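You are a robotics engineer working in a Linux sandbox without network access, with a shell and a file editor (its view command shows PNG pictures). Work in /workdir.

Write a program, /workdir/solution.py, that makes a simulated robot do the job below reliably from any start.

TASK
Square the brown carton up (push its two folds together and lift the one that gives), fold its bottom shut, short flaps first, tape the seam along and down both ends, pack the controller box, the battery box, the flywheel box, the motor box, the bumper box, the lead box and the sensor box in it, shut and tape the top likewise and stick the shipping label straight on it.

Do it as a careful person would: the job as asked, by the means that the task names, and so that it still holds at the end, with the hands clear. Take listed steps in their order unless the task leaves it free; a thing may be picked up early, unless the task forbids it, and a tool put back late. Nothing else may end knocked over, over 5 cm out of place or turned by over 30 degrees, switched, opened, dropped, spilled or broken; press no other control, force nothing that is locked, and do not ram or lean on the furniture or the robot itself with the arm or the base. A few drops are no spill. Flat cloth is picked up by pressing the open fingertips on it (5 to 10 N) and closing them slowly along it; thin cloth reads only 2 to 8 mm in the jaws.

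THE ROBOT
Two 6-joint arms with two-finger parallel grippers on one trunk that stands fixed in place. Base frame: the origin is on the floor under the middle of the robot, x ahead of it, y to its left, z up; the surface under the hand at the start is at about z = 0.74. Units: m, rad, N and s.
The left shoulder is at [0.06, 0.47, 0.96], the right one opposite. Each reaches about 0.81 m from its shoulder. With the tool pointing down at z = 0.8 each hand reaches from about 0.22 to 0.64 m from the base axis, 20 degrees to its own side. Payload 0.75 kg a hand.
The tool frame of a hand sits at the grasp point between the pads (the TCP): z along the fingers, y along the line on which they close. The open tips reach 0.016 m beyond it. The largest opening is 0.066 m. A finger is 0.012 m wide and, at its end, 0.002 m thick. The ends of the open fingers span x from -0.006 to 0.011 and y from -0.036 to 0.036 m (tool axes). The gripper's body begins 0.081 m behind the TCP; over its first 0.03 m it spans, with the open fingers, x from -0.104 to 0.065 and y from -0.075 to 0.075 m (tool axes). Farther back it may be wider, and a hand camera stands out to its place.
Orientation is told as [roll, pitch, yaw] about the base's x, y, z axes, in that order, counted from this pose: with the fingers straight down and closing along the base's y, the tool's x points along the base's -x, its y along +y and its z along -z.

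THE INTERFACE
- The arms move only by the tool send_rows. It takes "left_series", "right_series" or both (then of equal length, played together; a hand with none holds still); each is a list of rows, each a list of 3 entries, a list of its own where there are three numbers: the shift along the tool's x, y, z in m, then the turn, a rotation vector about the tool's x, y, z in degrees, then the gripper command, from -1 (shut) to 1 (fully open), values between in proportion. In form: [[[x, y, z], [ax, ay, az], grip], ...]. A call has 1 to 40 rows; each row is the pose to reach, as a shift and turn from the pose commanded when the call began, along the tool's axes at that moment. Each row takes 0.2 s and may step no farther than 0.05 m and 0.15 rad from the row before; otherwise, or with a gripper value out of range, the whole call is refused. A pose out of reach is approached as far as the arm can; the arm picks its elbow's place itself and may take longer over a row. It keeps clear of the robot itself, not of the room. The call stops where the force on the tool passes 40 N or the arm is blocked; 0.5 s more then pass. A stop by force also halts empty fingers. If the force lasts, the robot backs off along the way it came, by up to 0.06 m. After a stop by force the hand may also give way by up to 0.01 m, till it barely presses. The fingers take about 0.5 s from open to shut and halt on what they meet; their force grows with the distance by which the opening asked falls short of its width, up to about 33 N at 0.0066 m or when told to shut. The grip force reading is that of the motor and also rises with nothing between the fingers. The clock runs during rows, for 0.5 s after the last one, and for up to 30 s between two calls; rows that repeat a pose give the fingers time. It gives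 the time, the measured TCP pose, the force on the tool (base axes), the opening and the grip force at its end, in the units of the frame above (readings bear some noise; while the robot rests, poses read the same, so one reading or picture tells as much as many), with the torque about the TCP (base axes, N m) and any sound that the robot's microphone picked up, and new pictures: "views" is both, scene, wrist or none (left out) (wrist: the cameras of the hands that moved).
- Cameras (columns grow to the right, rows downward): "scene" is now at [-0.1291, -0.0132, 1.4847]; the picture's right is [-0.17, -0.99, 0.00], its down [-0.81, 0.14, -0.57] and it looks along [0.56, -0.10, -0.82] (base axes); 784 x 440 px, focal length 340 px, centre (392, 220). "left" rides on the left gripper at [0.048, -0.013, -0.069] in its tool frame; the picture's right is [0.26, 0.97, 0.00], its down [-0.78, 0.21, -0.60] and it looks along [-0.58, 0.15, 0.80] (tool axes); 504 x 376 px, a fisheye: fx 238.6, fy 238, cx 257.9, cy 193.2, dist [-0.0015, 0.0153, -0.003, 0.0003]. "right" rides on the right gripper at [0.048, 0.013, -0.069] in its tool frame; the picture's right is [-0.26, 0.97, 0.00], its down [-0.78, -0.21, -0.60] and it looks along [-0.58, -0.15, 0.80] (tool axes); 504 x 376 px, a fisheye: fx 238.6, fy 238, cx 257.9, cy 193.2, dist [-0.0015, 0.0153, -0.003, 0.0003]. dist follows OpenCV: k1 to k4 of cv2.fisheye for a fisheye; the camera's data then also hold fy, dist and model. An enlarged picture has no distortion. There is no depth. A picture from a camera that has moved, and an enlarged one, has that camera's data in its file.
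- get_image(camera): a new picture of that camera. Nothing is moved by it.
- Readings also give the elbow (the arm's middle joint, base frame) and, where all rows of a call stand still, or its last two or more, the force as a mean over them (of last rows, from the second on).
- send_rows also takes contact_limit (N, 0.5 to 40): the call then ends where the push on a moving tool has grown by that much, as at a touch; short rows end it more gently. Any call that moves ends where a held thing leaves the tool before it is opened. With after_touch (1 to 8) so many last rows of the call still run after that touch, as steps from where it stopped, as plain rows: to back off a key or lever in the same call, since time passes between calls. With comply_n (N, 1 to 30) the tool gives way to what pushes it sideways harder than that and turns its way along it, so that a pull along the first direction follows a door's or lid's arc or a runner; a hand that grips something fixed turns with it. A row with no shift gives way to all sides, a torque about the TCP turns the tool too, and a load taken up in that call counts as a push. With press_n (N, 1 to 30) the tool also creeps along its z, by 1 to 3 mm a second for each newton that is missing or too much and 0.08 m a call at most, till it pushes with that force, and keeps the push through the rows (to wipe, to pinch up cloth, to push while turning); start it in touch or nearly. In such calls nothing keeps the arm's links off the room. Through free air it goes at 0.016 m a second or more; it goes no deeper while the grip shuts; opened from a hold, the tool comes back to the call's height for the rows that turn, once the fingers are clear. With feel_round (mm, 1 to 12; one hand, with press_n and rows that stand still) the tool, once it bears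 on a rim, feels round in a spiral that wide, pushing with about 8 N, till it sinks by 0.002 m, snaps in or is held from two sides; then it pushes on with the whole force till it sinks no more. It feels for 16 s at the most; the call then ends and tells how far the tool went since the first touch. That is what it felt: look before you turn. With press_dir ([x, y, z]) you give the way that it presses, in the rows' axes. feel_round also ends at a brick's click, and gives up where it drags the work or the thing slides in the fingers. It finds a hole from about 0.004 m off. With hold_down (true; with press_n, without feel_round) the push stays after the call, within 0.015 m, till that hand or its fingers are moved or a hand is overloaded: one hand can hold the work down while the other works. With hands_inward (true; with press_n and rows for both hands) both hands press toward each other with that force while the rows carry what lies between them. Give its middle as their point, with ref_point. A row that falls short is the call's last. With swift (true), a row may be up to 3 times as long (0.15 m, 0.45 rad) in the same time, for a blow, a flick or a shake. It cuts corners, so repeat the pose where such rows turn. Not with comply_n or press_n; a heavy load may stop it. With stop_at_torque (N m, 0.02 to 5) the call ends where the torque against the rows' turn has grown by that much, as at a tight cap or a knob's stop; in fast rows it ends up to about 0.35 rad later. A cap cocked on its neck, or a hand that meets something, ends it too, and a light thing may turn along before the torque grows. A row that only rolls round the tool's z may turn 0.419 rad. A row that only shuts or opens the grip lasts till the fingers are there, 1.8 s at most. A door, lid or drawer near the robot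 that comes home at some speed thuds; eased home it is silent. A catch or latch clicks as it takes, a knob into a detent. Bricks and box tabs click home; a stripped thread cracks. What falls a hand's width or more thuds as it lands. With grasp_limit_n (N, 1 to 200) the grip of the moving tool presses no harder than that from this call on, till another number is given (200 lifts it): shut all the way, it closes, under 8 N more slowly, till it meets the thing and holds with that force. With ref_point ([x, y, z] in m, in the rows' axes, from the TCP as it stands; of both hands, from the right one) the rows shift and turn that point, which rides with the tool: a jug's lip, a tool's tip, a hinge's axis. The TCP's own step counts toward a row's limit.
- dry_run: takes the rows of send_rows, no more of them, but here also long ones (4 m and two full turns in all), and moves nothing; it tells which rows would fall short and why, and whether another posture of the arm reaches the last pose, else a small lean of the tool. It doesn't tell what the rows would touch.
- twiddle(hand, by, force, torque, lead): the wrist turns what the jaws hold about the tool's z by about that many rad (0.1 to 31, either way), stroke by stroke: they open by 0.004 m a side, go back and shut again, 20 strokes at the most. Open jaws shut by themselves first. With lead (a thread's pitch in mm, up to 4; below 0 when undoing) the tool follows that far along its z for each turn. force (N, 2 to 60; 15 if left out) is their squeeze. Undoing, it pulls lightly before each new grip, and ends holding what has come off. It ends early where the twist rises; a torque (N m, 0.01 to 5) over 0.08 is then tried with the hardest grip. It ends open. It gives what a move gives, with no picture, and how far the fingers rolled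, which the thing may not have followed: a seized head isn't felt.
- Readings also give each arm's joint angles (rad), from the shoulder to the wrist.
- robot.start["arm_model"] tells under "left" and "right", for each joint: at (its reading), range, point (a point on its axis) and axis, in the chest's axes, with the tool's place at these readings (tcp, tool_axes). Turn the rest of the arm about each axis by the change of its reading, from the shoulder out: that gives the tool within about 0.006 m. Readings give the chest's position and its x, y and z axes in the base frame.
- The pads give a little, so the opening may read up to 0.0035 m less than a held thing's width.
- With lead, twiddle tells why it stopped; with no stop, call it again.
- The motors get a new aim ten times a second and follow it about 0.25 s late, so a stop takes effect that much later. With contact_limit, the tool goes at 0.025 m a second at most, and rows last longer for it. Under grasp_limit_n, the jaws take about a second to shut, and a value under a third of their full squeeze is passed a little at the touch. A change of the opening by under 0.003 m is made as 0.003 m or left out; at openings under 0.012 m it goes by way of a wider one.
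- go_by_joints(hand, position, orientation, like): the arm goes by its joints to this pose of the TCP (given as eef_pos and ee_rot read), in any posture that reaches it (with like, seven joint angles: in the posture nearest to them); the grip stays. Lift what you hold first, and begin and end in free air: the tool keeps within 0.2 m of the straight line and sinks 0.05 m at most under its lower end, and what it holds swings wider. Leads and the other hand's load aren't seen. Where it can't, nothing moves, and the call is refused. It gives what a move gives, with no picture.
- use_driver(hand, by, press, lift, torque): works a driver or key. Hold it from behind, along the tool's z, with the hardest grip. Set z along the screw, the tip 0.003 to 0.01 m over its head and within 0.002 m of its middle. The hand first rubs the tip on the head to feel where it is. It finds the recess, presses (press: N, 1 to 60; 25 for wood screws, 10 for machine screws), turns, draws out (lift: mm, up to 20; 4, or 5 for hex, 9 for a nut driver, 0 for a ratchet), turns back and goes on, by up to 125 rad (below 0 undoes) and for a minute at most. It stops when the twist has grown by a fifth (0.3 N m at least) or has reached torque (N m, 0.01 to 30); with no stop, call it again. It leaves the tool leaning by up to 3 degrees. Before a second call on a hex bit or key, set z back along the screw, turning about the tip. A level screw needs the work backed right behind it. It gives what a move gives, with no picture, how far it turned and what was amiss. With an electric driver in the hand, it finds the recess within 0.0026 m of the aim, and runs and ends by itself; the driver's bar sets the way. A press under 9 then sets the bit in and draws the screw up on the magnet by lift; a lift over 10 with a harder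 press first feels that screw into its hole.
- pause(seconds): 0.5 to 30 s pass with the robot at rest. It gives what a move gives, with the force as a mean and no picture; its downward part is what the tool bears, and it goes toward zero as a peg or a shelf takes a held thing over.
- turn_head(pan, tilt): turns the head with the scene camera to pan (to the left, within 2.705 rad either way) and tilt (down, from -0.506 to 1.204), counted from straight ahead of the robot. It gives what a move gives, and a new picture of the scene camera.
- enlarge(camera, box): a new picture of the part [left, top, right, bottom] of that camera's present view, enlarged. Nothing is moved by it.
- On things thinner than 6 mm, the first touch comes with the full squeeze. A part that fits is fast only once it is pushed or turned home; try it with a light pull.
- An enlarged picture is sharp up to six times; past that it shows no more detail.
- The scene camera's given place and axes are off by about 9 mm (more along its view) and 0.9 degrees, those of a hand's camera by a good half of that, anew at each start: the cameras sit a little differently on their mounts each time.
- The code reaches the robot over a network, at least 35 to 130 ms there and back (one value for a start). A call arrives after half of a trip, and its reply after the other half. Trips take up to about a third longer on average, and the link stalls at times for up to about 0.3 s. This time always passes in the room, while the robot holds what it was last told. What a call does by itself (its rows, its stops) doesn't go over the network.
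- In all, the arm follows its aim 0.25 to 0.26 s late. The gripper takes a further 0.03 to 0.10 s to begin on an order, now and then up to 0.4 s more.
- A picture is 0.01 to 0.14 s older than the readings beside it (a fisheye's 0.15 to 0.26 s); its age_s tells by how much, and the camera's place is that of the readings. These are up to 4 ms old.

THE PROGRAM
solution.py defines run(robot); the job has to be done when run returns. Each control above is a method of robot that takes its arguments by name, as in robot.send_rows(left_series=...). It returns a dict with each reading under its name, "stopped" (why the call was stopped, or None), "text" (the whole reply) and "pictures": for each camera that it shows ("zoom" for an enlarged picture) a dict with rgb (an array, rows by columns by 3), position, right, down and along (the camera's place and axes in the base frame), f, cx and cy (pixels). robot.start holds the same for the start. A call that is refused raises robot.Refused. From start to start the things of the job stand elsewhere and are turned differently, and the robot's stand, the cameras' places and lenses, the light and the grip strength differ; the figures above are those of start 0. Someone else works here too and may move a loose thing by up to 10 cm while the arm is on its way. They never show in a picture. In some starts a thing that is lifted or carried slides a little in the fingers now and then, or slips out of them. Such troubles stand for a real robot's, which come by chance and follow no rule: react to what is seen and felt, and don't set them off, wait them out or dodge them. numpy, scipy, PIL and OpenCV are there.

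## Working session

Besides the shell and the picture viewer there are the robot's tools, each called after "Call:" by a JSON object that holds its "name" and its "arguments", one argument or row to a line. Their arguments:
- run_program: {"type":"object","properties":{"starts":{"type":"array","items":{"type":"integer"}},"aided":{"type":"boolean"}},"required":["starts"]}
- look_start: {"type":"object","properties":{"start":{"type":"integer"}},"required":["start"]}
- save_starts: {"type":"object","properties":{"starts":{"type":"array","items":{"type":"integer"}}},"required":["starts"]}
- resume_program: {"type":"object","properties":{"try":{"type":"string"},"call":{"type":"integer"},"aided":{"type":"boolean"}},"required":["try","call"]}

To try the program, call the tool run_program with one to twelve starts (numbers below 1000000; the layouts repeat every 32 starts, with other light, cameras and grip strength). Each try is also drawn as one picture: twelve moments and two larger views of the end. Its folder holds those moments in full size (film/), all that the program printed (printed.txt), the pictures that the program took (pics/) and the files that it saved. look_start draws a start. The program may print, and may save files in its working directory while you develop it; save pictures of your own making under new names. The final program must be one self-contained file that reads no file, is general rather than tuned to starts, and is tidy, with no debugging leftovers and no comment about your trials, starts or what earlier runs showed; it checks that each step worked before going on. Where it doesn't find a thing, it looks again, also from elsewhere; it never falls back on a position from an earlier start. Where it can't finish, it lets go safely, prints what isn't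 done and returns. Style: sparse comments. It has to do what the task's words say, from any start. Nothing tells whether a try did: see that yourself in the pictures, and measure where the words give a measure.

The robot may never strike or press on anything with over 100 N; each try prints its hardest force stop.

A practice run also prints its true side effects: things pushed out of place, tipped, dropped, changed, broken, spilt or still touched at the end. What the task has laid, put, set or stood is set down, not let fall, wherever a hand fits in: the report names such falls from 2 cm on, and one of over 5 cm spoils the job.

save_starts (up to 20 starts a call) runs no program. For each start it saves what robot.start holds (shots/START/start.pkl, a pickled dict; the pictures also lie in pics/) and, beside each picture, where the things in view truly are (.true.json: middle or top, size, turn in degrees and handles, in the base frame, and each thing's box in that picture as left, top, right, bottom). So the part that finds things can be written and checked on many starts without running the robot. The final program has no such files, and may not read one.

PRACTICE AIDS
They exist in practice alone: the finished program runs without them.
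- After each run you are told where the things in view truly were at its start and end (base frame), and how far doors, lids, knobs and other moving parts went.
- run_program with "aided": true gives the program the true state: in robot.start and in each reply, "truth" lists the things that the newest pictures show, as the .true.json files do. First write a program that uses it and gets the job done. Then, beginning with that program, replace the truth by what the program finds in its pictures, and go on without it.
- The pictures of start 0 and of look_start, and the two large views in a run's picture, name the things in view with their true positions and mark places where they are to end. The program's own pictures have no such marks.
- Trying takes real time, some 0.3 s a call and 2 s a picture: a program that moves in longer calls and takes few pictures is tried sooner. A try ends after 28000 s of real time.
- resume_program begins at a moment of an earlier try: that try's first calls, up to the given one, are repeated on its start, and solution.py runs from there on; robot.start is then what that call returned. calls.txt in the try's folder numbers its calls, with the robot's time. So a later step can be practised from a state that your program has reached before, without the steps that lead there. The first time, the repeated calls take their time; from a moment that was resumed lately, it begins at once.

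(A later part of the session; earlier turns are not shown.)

```bash
cd /workdir && wc -l src/*.py && cat mk.sh l.sh && cat src/core.py
```

```text
   126 src/base0.py
   534 src/core.py
   133 src/dev.py
   305 src/job.py
   797 src/job2.py
   230 src/paths.py
   445 src/see.py
  2570 total
#!/bin/bash
# mk.sh "step1 step2 ..." [resume.ck] [extra.py]
cd /workdir; cat src/core.py src/see.py src/paths.py src/job.py src/job2.py src/dev.py $3 > solution.py
python3 - "$1" "$2" <<'PY'
import sys,pickle,zlib
f=open('solution.py','a'); f.write('\ndef run(robot): dev_run(robot, %r)\n'%sys.argv[1].split())
if sys.argv[2]:
    b=open(sys.argv[2],'rb').read(); f.write('STATE = %r\n'%b); print('resume',sys.argv[2].split('/')[1],'at call',pickle.loads(zlib.decompress(b))[0])
PY
python3 -m pyflakes solution.py 2>/dev/null | grep -i undefined; python3 -c "compile(open('solution.py').read(),'s','exec')"
#!/bin/bash
# l.sh RUNGLOB [lines] : logs (X exclude, G include, W width)
cd /workdir; for R in $(ls -d runs/${1}*); do echo "== $R"; cut -c1-${W:-170} $R/log.txt | grep -Ev "${X:-^$}" | grep -E "${G:-.}" | tail -${2:-40}; done
"""Erects a flat carton, tapes its bottom, packs seven boxes in it, tapes its top and labels it."""
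import contextlib
import functools
import itertools
import re

import cv2
import numpy as np
from scipy.ndimage import map_coordinates
from scipy.optimize import least_squares
from scipy.spatial.transform import Rotation

HANDS = ("left", "right")
SIDE = {"left": -1.0, "right": 1.0}
OTHER = {"left": "right", "right": "left"}
TABLE = 0.74
TIP = 0.016
OPEN, SHUT = 0.066, 0.0
EX, EY, EZ = np.eye(3)
PAD = 0.006 * EZ
DOWN = np.diag([-1.0, 1.0, -1.0])
LIMITS = np.array([[-3.054, 3.054], [-1.815, 1.2217], [0.035, 3.106],
                   [-3.054, 3.054], [-1.832, 2.199], [-3.054, 3.054]])
COMPLIANCE = np.array([0.005, 0.0055, 0.004, 0.008, 0.005, 0.03])
REST = np.array([-0.3, -0.36, 1.9, 0.0, 1.4, 0.0])
CORNERS = np.array(list(itertools.product((-1.0, 1.0), repeat=3)))
rad = np.radians


class Failed(Exception):
    pass


# ------------------------------------------------------------------ geometry

def vec(*a):
    return np.array(a, float)


def norm(v):
    return np.linalg.norm(v, axis=-1)


def unit(v):
    return v / norm(v)[..., None]


def wrap(a, period=2 * np.pi):
    return (a + period / 2) % period - period / 2


def heading(degrees):
    return vec(np.cos(rad(degrees)), np.sin(rad(degrees)), 0)


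def expm(v):
    return cv2.Rodrigues(np.array(v, float))[0]


def logm(R):
    return Rotation.from_matrix(R).as_rotvec()


def about(axis):
    K = np.cross(np.eye(3), axis)

    def turn(a):
        a = np.asarray(a)[..., None, None]
        return np.eye(3) + np.sin(a) * K + (1 - np.cos(a)) * (K @ K)
    return turn


rot_x, rot_y, rot_z = about(EX), about(EY), about(EZ)


def frame(z, x=None, y=None):
    """Axes with the given z and, as nearly as can be, the given x or y."""
    z = unit(z)
    x = np.cross(y, z) if x is None else x
    x = unit(x - z * (x @ z))
    return np.column_stack([x, np.cross(z, x), z])


def camera_axes(picture):
    return np.column_stack([picture["right"], picture["down"], picture["along"]])


def leaning(toward, degrees):
    """Finger direction of a hand whose wrist leans from the vertical toward a level direction."""
    return -EZ * np.cos(rad(degrees)) - toward * np.sin(rad(degrees))


class Pose:
    """A pose of the TCP, with the opening asked for and the force that the hand is to exert."""

    def __init__(self, p, R, gap=None, push=(0, 0, 0)):
        self.p, self.R, self.gap, self.push = p, R, gap, np.array(push, float)

    def moved(self, shift=0.0, gap=None, push=(0, 0, 0)):
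        return Pose(self.p + shift, self.R, self.gap if gap is None else gap, push)

    @property
    def tip(self):
        return self.p + TIP * self.R[:, 2]


def tip_at(p, R, gap=None, push=(0, 0, 0)):
    return Pose(p - TIP * R[:, 2], R, gap, push)


class Block:
    """An upright cuboid; yaw is in degrees."""

    def __init__(self, centre, yaw, size):
        self.centre, self.yaw, self.size = np.array(centre, float), yaw, np.array(size, float)
        self.R = rot_z(rad(yaw))

    @property
    def top(self):
        return self.centre[2] + self.size[2] / 2

    def corners(self):
        return self.centre + (CORNERS * self.size / 2) @ self.R.T

    def gap(self, other):
        """The clear width between two footprints, along the best of their sides' directions."""
        axes = np.hstack([self.R[:, :2], other.R[:, :2]])
        spans = sum(b.size[:2] / 2 @ np.abs(b.R[:, :2].T @ axes) for b in (self, other))
        return (np.abs((self.centre - other.centre) @ axes) - spans).max()

    def distance(self, points):
        d = np.abs((points - self.centre) @ self.R) - self.size / 2
        return norm(np.maximum(d, 0)) + np.minimum(d.max(-1), 0)


# ------------------------------------------------------------------ kinematics

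def shoulder(h):
    return vec(0.06, -0.47 * SIDE[h], 0.96)


def fk(h, q):
    """TCP, tool axes, elbow and wrist centre at the joint angles q (one set or many)."""
    q, s = np.moveaxis(q, -1, 0), SIDE[h]
    A = rot_z(s * q[0])
    elbow = shoulder(h) + A @ rot_y(q[1]) @ vec(0.06, 0, 0.3)
    B = A @ rot_y(q[1] + q[2])
    wrist = elbow + 0.3 * B[..., 2]
    R = B @ rot_z(s * q[3]) @ rot_y(q[4]) @ rot_z(s * q[5])
    return wrist + 0.1997 * R[..., 2], R, elbow, wrist


def ik(h, p, R):
    """Both wrist postures for one pose or many; NaN where the arm is too short."""
    s = SIDE[h]
    d = p - 0.1997 * R[..., 2] - shoulder(h)
    upper, fore, crank = np.hypot(0.06, 0.3), 0.3, np.arctan(0.2)
    c = (norm(d) ** 2 - upper ** 2 - fore ** 2) / (2 * upper * fore)
    bend, turn = np.arccos(np.where(np.abs(c) < 1, c, np.nan)), np.arctan2(d[..., 1], d[..., 0])
    lean = (np.arctan2(norm(d[..., :2]), d[..., 2]) - crank
            - np.arctan2(fore * np.sin(bend), upper + fore * np.cos(bend)))
    M = rot_y(-lean - bend - crank) @ rot_z(-turn) @ R
    a, b = np.arctan2(M[..., 1, 2], M[..., 0, 2]), np.arccos(np.clip(M[..., 2, 2], -1, 1))
    g = np.arctan2(M[..., 2, 1], -M[..., 2, 0])
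    arm = (s * turn, lean, bend + crank)
    return np.array([np.stack([*arm, s * a, b, s * g], -1),
                     np.stack([*arm, wrap(s * a + np.pi), -b, wrap(s * g + np.pi)], -1)])


def margin(q):
    return np.nan_to_num(np.minimum(q - LIMITS[:, 0], LIMITS[:, 1] - q).min(-1), nan=-9.0)


def jacobian(h, q):
    p, R, elbow, wrist = fk(h, q)
    s = SIDE[h]
    pitch = rot_z(s * q[0]) @ EY
    fore = unit(wrist - elbow)
    axes = np.array([s * EZ, pitch, pitch, s * fore, expm(fore * s * q[3]) @ pitch, s * R[:, 2]])
    points = np.array([shoulder(h), shoulder(h), elbow, wrist, wrist, wrist])
    return np.hstack([np.cross(axes, p - points), axes]).T


def hand_balls(gap):
    """Balls (x, y, z, radius) in the tool frame that cover the hand."""
    fingers = [(0.002, s * (gap / 2 + y), z, r) for y, z, r in
               ((-0.001, 0.009, 0.007), (0.001, -0.008, 0.011), (0.003, -0.028, 0.017), (0.006, -0.052, 0.023)) for s in (-1, 1)]
    rail = [(0, y, -0.09, 0.025) for y in np.linspace(-0.056, 0.056, 5)]
    cameras = [(-0.087, 0, -0.108, 0.034), (-0.05, 0, -0.11, 0.028), (0.055, 0, -0.079, 0.013)]
    return np.array(fingers + rail + cameras + [(0, 0, z, 0.036) for z in (-0.13, -0.165, -0.2)])


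def steps_between(a, b, shift, turn):
    angle = np.arccos(np.clip((np.trace(a.R.T @ b.R) - 1) / 2, -1, 1))
    return int(max(1, np.ceil(norm(a.p - b.p) / shift), np.ceil(angle / turn)))


def between(a, b, n):
    spin = logm(a.R.T @ b.R)
    gap = a.gap if b.gap is None else b.gap
    return [Pose(a.p + (b.p - a.p) * t, a.R @ expm(spin * t), gap if a.gap is None else a.gap + (gap - a.gap) * t,
                 a.push + (b.push - a.push) * t) for t in np.arange(1, n + 1) / n]


def densify(path, shift=0.03, turn=0.15):
    out = path[:1]
    for pose in path[1:]:
        out = out + between(out[-1], pose, steps_between(out[-1], pose, shift, turn))
    return out


class Arm:
    """One arm: its calibration, what it holds, and the model of its soft joints."""

    def __init__(self, name, q, picture):
        self.name = name
        p, R = fk(name, q)[:2]
        self.eye = (picture["position"] - p) @ R, R.T @ camera_axes(picture)
        self.offset, self.base, self.mount = np.zeros(6), np.zeros(3), np.zeros(6)
        self.gap = OPEN
        self.carry()
        self.lose(q)

    def carry(self, balls=(), weight=0.0, balance=(0, 0, 0), point=(0, 0, TIP)):
        """What the hand holds, and the point that pushes, in the tool frame."""
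        self.load, self.weight = np.reshape(balls, (-1, 4)), weight
        self.balance, self.point = np.array(balance, float), np.array(point, float)

    def lose(self, q):
        self.want, self.sent, self.eased = q.copy(), q.copy(), q.copy()
        self.way, self.trim, self.push = np.zeros(6), np.zeros(6), np.zeros(3)
        self.anchored = False

    def pose(self, q):
        p, R = fk(self.name, q + self.offset)[:2]
        return Pose(p + self.base, R, self.gap, self.push)

    def postures(self, path):
        return ik(self.name, np.array([a.p for a in path]) - self.base, np.array([a.R for a in path])) - self.offset

    def track(self, path, q):
        """Joint angles along the poses, going on from q."""
        out = []
        for pair in self.postures(path).swapaxes(0, 1):
            change = wrap(pair - q)
            q = q + change[np.argmin(np.abs(change).sum(1))]
            out.append(q)
        return np.array(out)

    def balls(self, Q, gap=None):
        p, R, elbow, wrist = fk(self.name, Q + self.offset)
        hand = np.vstack([hand_balls(self.gap if gap is None else gap), self.load])
        links = [elbow + (wrist - elbow) * t for t in (0.85, 0.65, 0.45, 0.25, 0.0)]
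        centres = np.concatenate([p[:, None] + hand[:, :3] @ R.swapaxes(1, 2), np.stack(links, 1)], 1)
        return centres + self.base, np.r_[hand[:, 3], [0.04] * 5]

    def command(self, q, push):
        self.want, self.push = q.copy(), push
        p, R, elbow, wrist = fk(self.name, q)
        lift = self.weight * EZ
        wrench = np.r_[push + lift, np.cross(R @ self.point, push) + np.cross(R @ self.balance, lift)]
        if wrench.any():
            q = q + COMPLIANCE * (wrench @ jacobian(self.name, q))
        self.way = np.clip(self.way + (q - self.eased) / 0.004, -1, 1)
        self.eased = q
        reach = (np.array([elbow, wrist, wrist + 0.08 * R[:, 2]]) - shoulder(self.name)) @ rot_z(SIDE[self.name] * q[0])[:, 0]
        torque = 9.81 * reach @ vec(0.93, 0.45, 0.8)
        friction = vec(0.0035, 0.004 + 0.002 * abs(torque), 0.009, 0.007, 0.0045, 0.005)
        sag = vec(0, 0.0033 * torque, 0.004, 0, 0.001, 0)
        return np.clip(q + friction * self.way - sag + self.trim, LIMITS[:, 0] + 0.004, LIMITS[:, 1] - 0.004)


# ------------------------------------------------------------------ motion

class Rig:
    """Moves the arms in calibrated coordinates, round the things that it knows of."""

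    def __init__(self, robot):
        self.robot = robot
        self.last = robot.start
        self.arm = {h: Arm(h, self.joints(h), robot.start["pictures"][h]) for h in HANDS}
        self.things = {"deck": Block((-0.31, 0, 0.42), 0, (1, 1.6, 0.835)), "mast": Block((-0.17, 0, 1.2), 0, (0.16, 0.2, 0.8))}
        self.heard = []
        self.random = np.random.default_rng(0)

    def joints(self, h):
        return np.array(self.last[h + "_joint angles"], float)[[0, 1, 3, 4, 5, 6]]

    def pose(self, h):
        return self.arm[h].pose(self.joints(h))

    def aim(self, h):
        return self.arm[h].pose(self.arm[h].want)

    def lag(self, h):
        return self.aim(h).tip - self.pose(h).tip

    def width(self, h):
        return self.last[h + "_grip_width"]

    def force(self, h):
        return np.array(self.last[h + "_force"], float)

    def pause(self, seconds):
        self.last = self.robot.pause(seconds=seconds)

    def play(self, tracks, **options):
        """Sends each hand's list of (joint angles, opening, push) as rows; False if the robot stopped short."""
        rows, self.heard = {h: [] for h in tracks}, []
        before = {h: self.arm[h].sent for h in tracks}
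        for step in zip(*tracks.values()):
            after = {h: self.arm[h].command(q, push) for h, (q, _, push) in zip(tracks, step)}
            n = max(self.rows_needed(h, before[h], after[h], 0.045, 0.135, 1) for h in tracks)
            for h, (_, gap, _) in zip(tracks, step):
                rows[h] += [(q, gap) for q in np.linspace(before[h], after[h], n + 1)[1:]]
            before = after
        for i in range(0, len(rows[next(iter(rows))]), 40):
            series = {}
            for h in tracks:
                arm, part = self.arm[h], rows[h][i:i + 40]
                p0, R0 = fk(h, arm.sent)[:2]
                p, R = fk(h, np.array([q for q, _ in part]))[:2]
                series[h + "_series"] = [[a.tolist(), b.tolist(), float(np.clip(2 * gap / OPEN - 1, -1, 1))] for a, b, (_, gap)
                                         in zip((p - p0) @ R0, np.degrees(logm(R0.T @ R)), part)]
                arm.sent, arm.gap = part[-1]
            self.last = self.robot.send_rows(**series, **options)
            self.heard += re.findall(r"\w+", self.last["text"])
            astray = any(np.abs(self.joints(h) - self.arm[h].sent).max() > 0.7 for h in tracks)
            if self.last["stopped"] or astray or "out of reach" in self.last["text"]:
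                for h in HANDS if self.last["stopped"] else tracks:
                    self.arm[h].lose(self.joints(h))
                return False
        return True

    @staticmethod
    def rows_needed(h, qa, qb, shift, turn, samples=12):
        p, R = fk(h, np.linspace(qa, qb, samples + 1))[:2]
        angles = np.arccos(np.clip((np.einsum("nij,nij->n", R[1:], R[:-1]) - 1) / 2, -1, 1))
        return max(1, int(np.ceil(samples * max(norm(np.diff(p, axis=0)).max() / shift, angles.max() / turn))))

    def move(self, left=None, right=None, shift=0.02, turn=0.08, **options):
        """Straight lines through poses; lists for both hands are of equal length and run together."""
        paths = {h: w if isinstance(w, list) else [w] for h, w in zip(HANDS, (left, right)) if w is not None}
        dense = {h: [self.aim(h)] for h in paths}
        for leg in zip(*paths.values()):
            n = max(steps_between(dense[h][-1], to, shift, turn) for h, to in zip(paths, leg))
            for h, to in zip(paths, leg):
                dense[h] += between(dense[h][-1], to, n)
        tracks = {}
        for h, path in dense.items():
            Q = self.arm[h].track(path[1:], self.arm[h].want)
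            if margin(Q).min() < -0.02:
                raise Failed(f"the {h} hand cannot reach {np.round(path[-1].p, 3)}")
            tracks[h] = [(q, a.gap, a.push) for q, a in zip(Q, path[1:])]
        return self.play(tracks, **options)

    def grip(self, rows=1, **gaps):
        return self.play({h: [(self.arm[h].want, gap, self.arm[h].push)] * rows for h, gap in gaps.items()})

    def settle(self, *hands, within=0.0015, tries=3):
        """In free air: trims the commands until the readings are where they should be."""
        for _ in range(tries):
            off = [h for h in hands if norm(self.lag(h)) > within or norm(logm(self.pose(h).R.T @ self.aim(h).R)) > 0.015]
            if not off:
                return
            for h in off:
                arm = self.arm[h]
                error = arm.want - self.joints(h)
                back = (error * arm.way < 0) & (np.abs(error) > 0.002)
                arm.trim = np.clip(arm.trim + np.where(back, 0.0, error), -0.05, 0.05)
                arm.way = np.where(back, arm.way + np.sign(error) * 1.2, arm.way)
            self.grip(**{h: self.arm[h].gap for h in off})

    def bear(self, h, pose, reading):
        """Presses down at a pose, harder and harder, till the force reads that much."""
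        for push in np.arange(4, reading + 1, 2.5):
            if not self.move(**{h: pose.moved(push=-push * EZ)}, shift=0.004):
                return False
            if norm(self.force(h)) > reading:
                break
        return True

    def lower(self, h, pose, heights):
        """Goes down through these heights over a pose, till what the hand holds is borne."""
        for up in heights:
            if not self.move(**{h: pose.moved(up * EZ, SHUT)}, shift=0.004) or self.lag(h)[2] < -0.0045:
                break
        log("   lowered", round(up * 1000), (self.lag(h) * 1000).round())  #D

    def clearance(self, h, Q, ignore=(), gap=None):
        """Least distance of the arm and its load from the table, the things and the other arm, for each posture."""
        centres, radii = self.arm[h].balls(Q, gap)
        height = centres[..., 2] - TABLE + 0.015 * (np.arange(len(radii)) < 4)
        gaps = [height + ("table" in ignore)] + [b.distance(centres) for name, b in self.things.items() if name not in ignore]
        if OTHER[h] not in ignore:
            theirs, sizes = self.arm[OTHER[h]].balls(self.joints(OTHER[h])[None])
            gaps.append((norm(centres[:, :, None] - theirs[0]) - sizes).min(-1))
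        column = shoulder(h) + (centres[:, -1] - shoulder(h)) * vec(-0.2, 0, 0.2, 0.4, 0.6)[:, None, None]
        own = (norm(centres[:, :-5] - column[:, :, None]) - radii[:-5]).min((0, 2)) - 0.07
        return np.minimum((np.min(gaps, 0) - radii).min(-1), own)

    def route(self, h, goal):
        start = self.arm[h].want
        ends = self.clearance(h, np.array([start, goal])) - 0.003

        def free(a, b):
            Q = np.linspace(a, b, int(np.abs((b - a) * vec(25, 25, 20, 8, 10, 6)).max()) + 3)
            need = np.minimum(ends[0] + 0.02 * norm(Q - start), ends[1] + 0.02 * norm(Q - goal))
            return (self.clearance(h, Q) > np.minimum(need, 0.02)).all()

        if free(start, goal):
            return [goal]
        out, back = [], []
        for spread in (0.15, 0.3, 0.5, 0.8):
            mix = np.clip(self.random.uniform(-0.3, 1.3, (80, 1)), 0, 1)
            vias = start + (goal - start) * mix + self.random.normal(0, spread, (80, 6)) - spread * np.eye(6)[1]
            vias = vias[(margin(vias) > 0.1) & (self.clearance(h, vias) > 0.03)]
            for via in sorted(vias, key=lambda q: norm(q - start) + norm(q - goal))[:30]:
                reached, leads = free(start, via), free(via, goal)
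                if reached and leads:
                    return [via, goal]
                out, back = out + [via] * int(reached), back + [via] * int(leads)
            for a, b in sorted(itertools.product(out, back), key=lambda ab: norm(ab[0] - ab[1]))[:20]:
                if free(a, b):
                    return [a, b, goal]
        raise Failed(f"no free way for the {h} arm")

    def jump(self, h, q):
        """The robot's own joint move: it passes the straight wrist, and leaves the command exactly known."""
        arm = self.arm[h]
        sent = arm.command(q, np.zeros(3))
        p, R = fk(h, sent)[:2]
        try:
            self.last = self.robot.go_by_joints(hand=h, position=p.tolist(), like=np.insert(sent, 2, 0).tolist(),
                                                orientation=Rotation.from_matrix(R @ DOWN).as_euler("xyz").tolist())
        except self.robot.Refused:
            log("   jump", np.degrees(self.joints(h)).round(), np.degrees(q).round())  #D
            arm.lose(self.joints(h))
            return False
        if self.last["stopped"] or np.abs(self.joints(h) - sent).max() > 0.3:
            arm.lose(self.joints(h))
            return False
        arm.sent, arm.anchored = sent, True
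        return True

    def swing(self, h, goal, pace):
        arm = self.arm[h]
        start = arm.want
        if start[4] * goal[4] < 0 or min(abs(start[4]), abs(goal[4])) < 0.2:
            n = self.rows_needed(h, start, goal, 0.25, 1.5)
            if all(self.jump(h, q) for q in np.linspace(start, goal, n + 1)[1:]):
                return True
            if self.last["stopped"]:
                return False
            start, pace = arm.want, 0.5
        n = self.rows_needed(h, start, goal, 0.034 * pace, 0.1 * pace) + 2
        ease = [t - np.sin(2 * np.pi * t) / (4 * np.pi) for t in np.arange(1, n + 1) / n]
        return self.play({h: [(start + (goal - start) * t, arm.gap, np.zeros(3)) for t in ease]})

    def travel(self, h, goal, pace=1.0):
        """Through free air to these joint angles."""
        arm = self.arm[h]
        for _ in range(4):
            arm.trim = np.zeros(6)
            if np.abs(goal - arm.want).max() < 1e-3 or all(self.swing(h, q, pace) for q in self.route(h, goal)):
                if not arm.anchored:
                    self.jump(h, goal)
                return
        raise Failed(f"the {h} arm is held up on its way")

    def rate(self, h, path, ignore=(), wrists=(0, 1)):
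        """How well the arm can follow a path (0: not at all), and the joint angles to begin it with."""
        arm, best = self.arm[h], (0.0, None)
        if not margin(arm.postures(path)).max(0).min() > 0.03:
            return best
        path = densify(path)
        gap = max(arm.gap if a.gap is None else a.gap for a in path)
        for q in arm.postures(path[:1])[wrists, 0]:
            Q = arm.track(path, q)
            joints = min(margin(Q).min() - 0.03, Q[:, 2].min() - 0.4, 0.3)
            wrist = min(np.abs(Q[:, 4]).min() - 0.1, 0.9 - np.abs(np.diff(Q, axis=0)).max(initial=0), 0.3)
            room = min(20 * self.clearance(h, Q, ignore, gap).min(), 0.3) if joints > 0 and wrist > 0 else 0
            if room > 0:
                score = 1 + np.sqrt(0.3 * vec(joints, wrist, room)).sum() - 0.005 * np.abs(q - arm.want).sum()
                best = max(best, (score, q), key=lambda b: b[0])
        return best

    def ranked(self, h, build, options, cost=None, ignore=()):
        """(option, first joint angles) for the options whose paths the arm can follow, the best first."""
        rated = [(*self.rate(h, build(*option), ignore), option) for option in options]
        rated = [(score - (cost(*option) if cost else 0), option, q) for score, q, option in rated if score]
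        return [(option, q) for _, option, q in sorted(rated, key=lambda r: -r[0])]

    def choose(self, h, build, options, cost=None, ignore=()):
        found = self.ranked(h, build, options, cost, ignore)
        if not found:
            raise Failed(f"the {h} hand finds no posture for its work")
        return found[0]

    def agree(self, build, shared, own=((),), cost=None, ignore=()):
        """For each hand, the arguments of its path and its first joint angles: one shared option, and one of its own."""
        best, plans = 0.0, None
        for common in shared:
            rated = {}
            for h in HANDS:
                tried = [(*self.rate(h, build(h, *common, *option), (*ignore, OTHER[h])), (*common, *option)) for option in own]
                tried = [(score - (cost(*option) if cost else 0), option, q) for score, q, option in tried if score]
                if not tried:
                    break
                rated[h] = max(tried, key=lambda t: t[0])
            scores = [r[0] for r in rated.values()]
            if len(rated) == 2 and sum(scores) + min(scores) > best:
                best, plans = sum(scores) + min(scores), {h: r[1:] for h, r in rated.items()}
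        if plans is None:
            raise Failed("the two hands find no posture for their work")
        log("agree", round(best / 3, 2), {h: p[0] for h, p in plans.items()})  #D
        return {h: p[0] for h, p in plans.items()}, {h: p[1] for h, p in plans.items()}

    def both(self, build, **options):
        return self.move(build("left"), build("right"), **options)

    def enter(self, goals, gap):
        self.grip(**{h: gap for h in goals})
        for h in sorted(goals, key=lambda h: -self.clearance(h, goals[h][None])[0]):
            self.travel(h, goals[h])

    def withdraw(self, *hands, by=0.06):
        """Lets go of any push, and draws the hands back along their fingers and a little up."""
        paths = {h: [self.aim(h).moved(k * (0.3 * EZ - self.aim(h).R[:, 2])) for k in (0.0, by)] for h in hands}
        self.move(**paths, shift=0.012)

    def rest(self, *hands):
        for h in hands:
            self.travel(h, REST)
```

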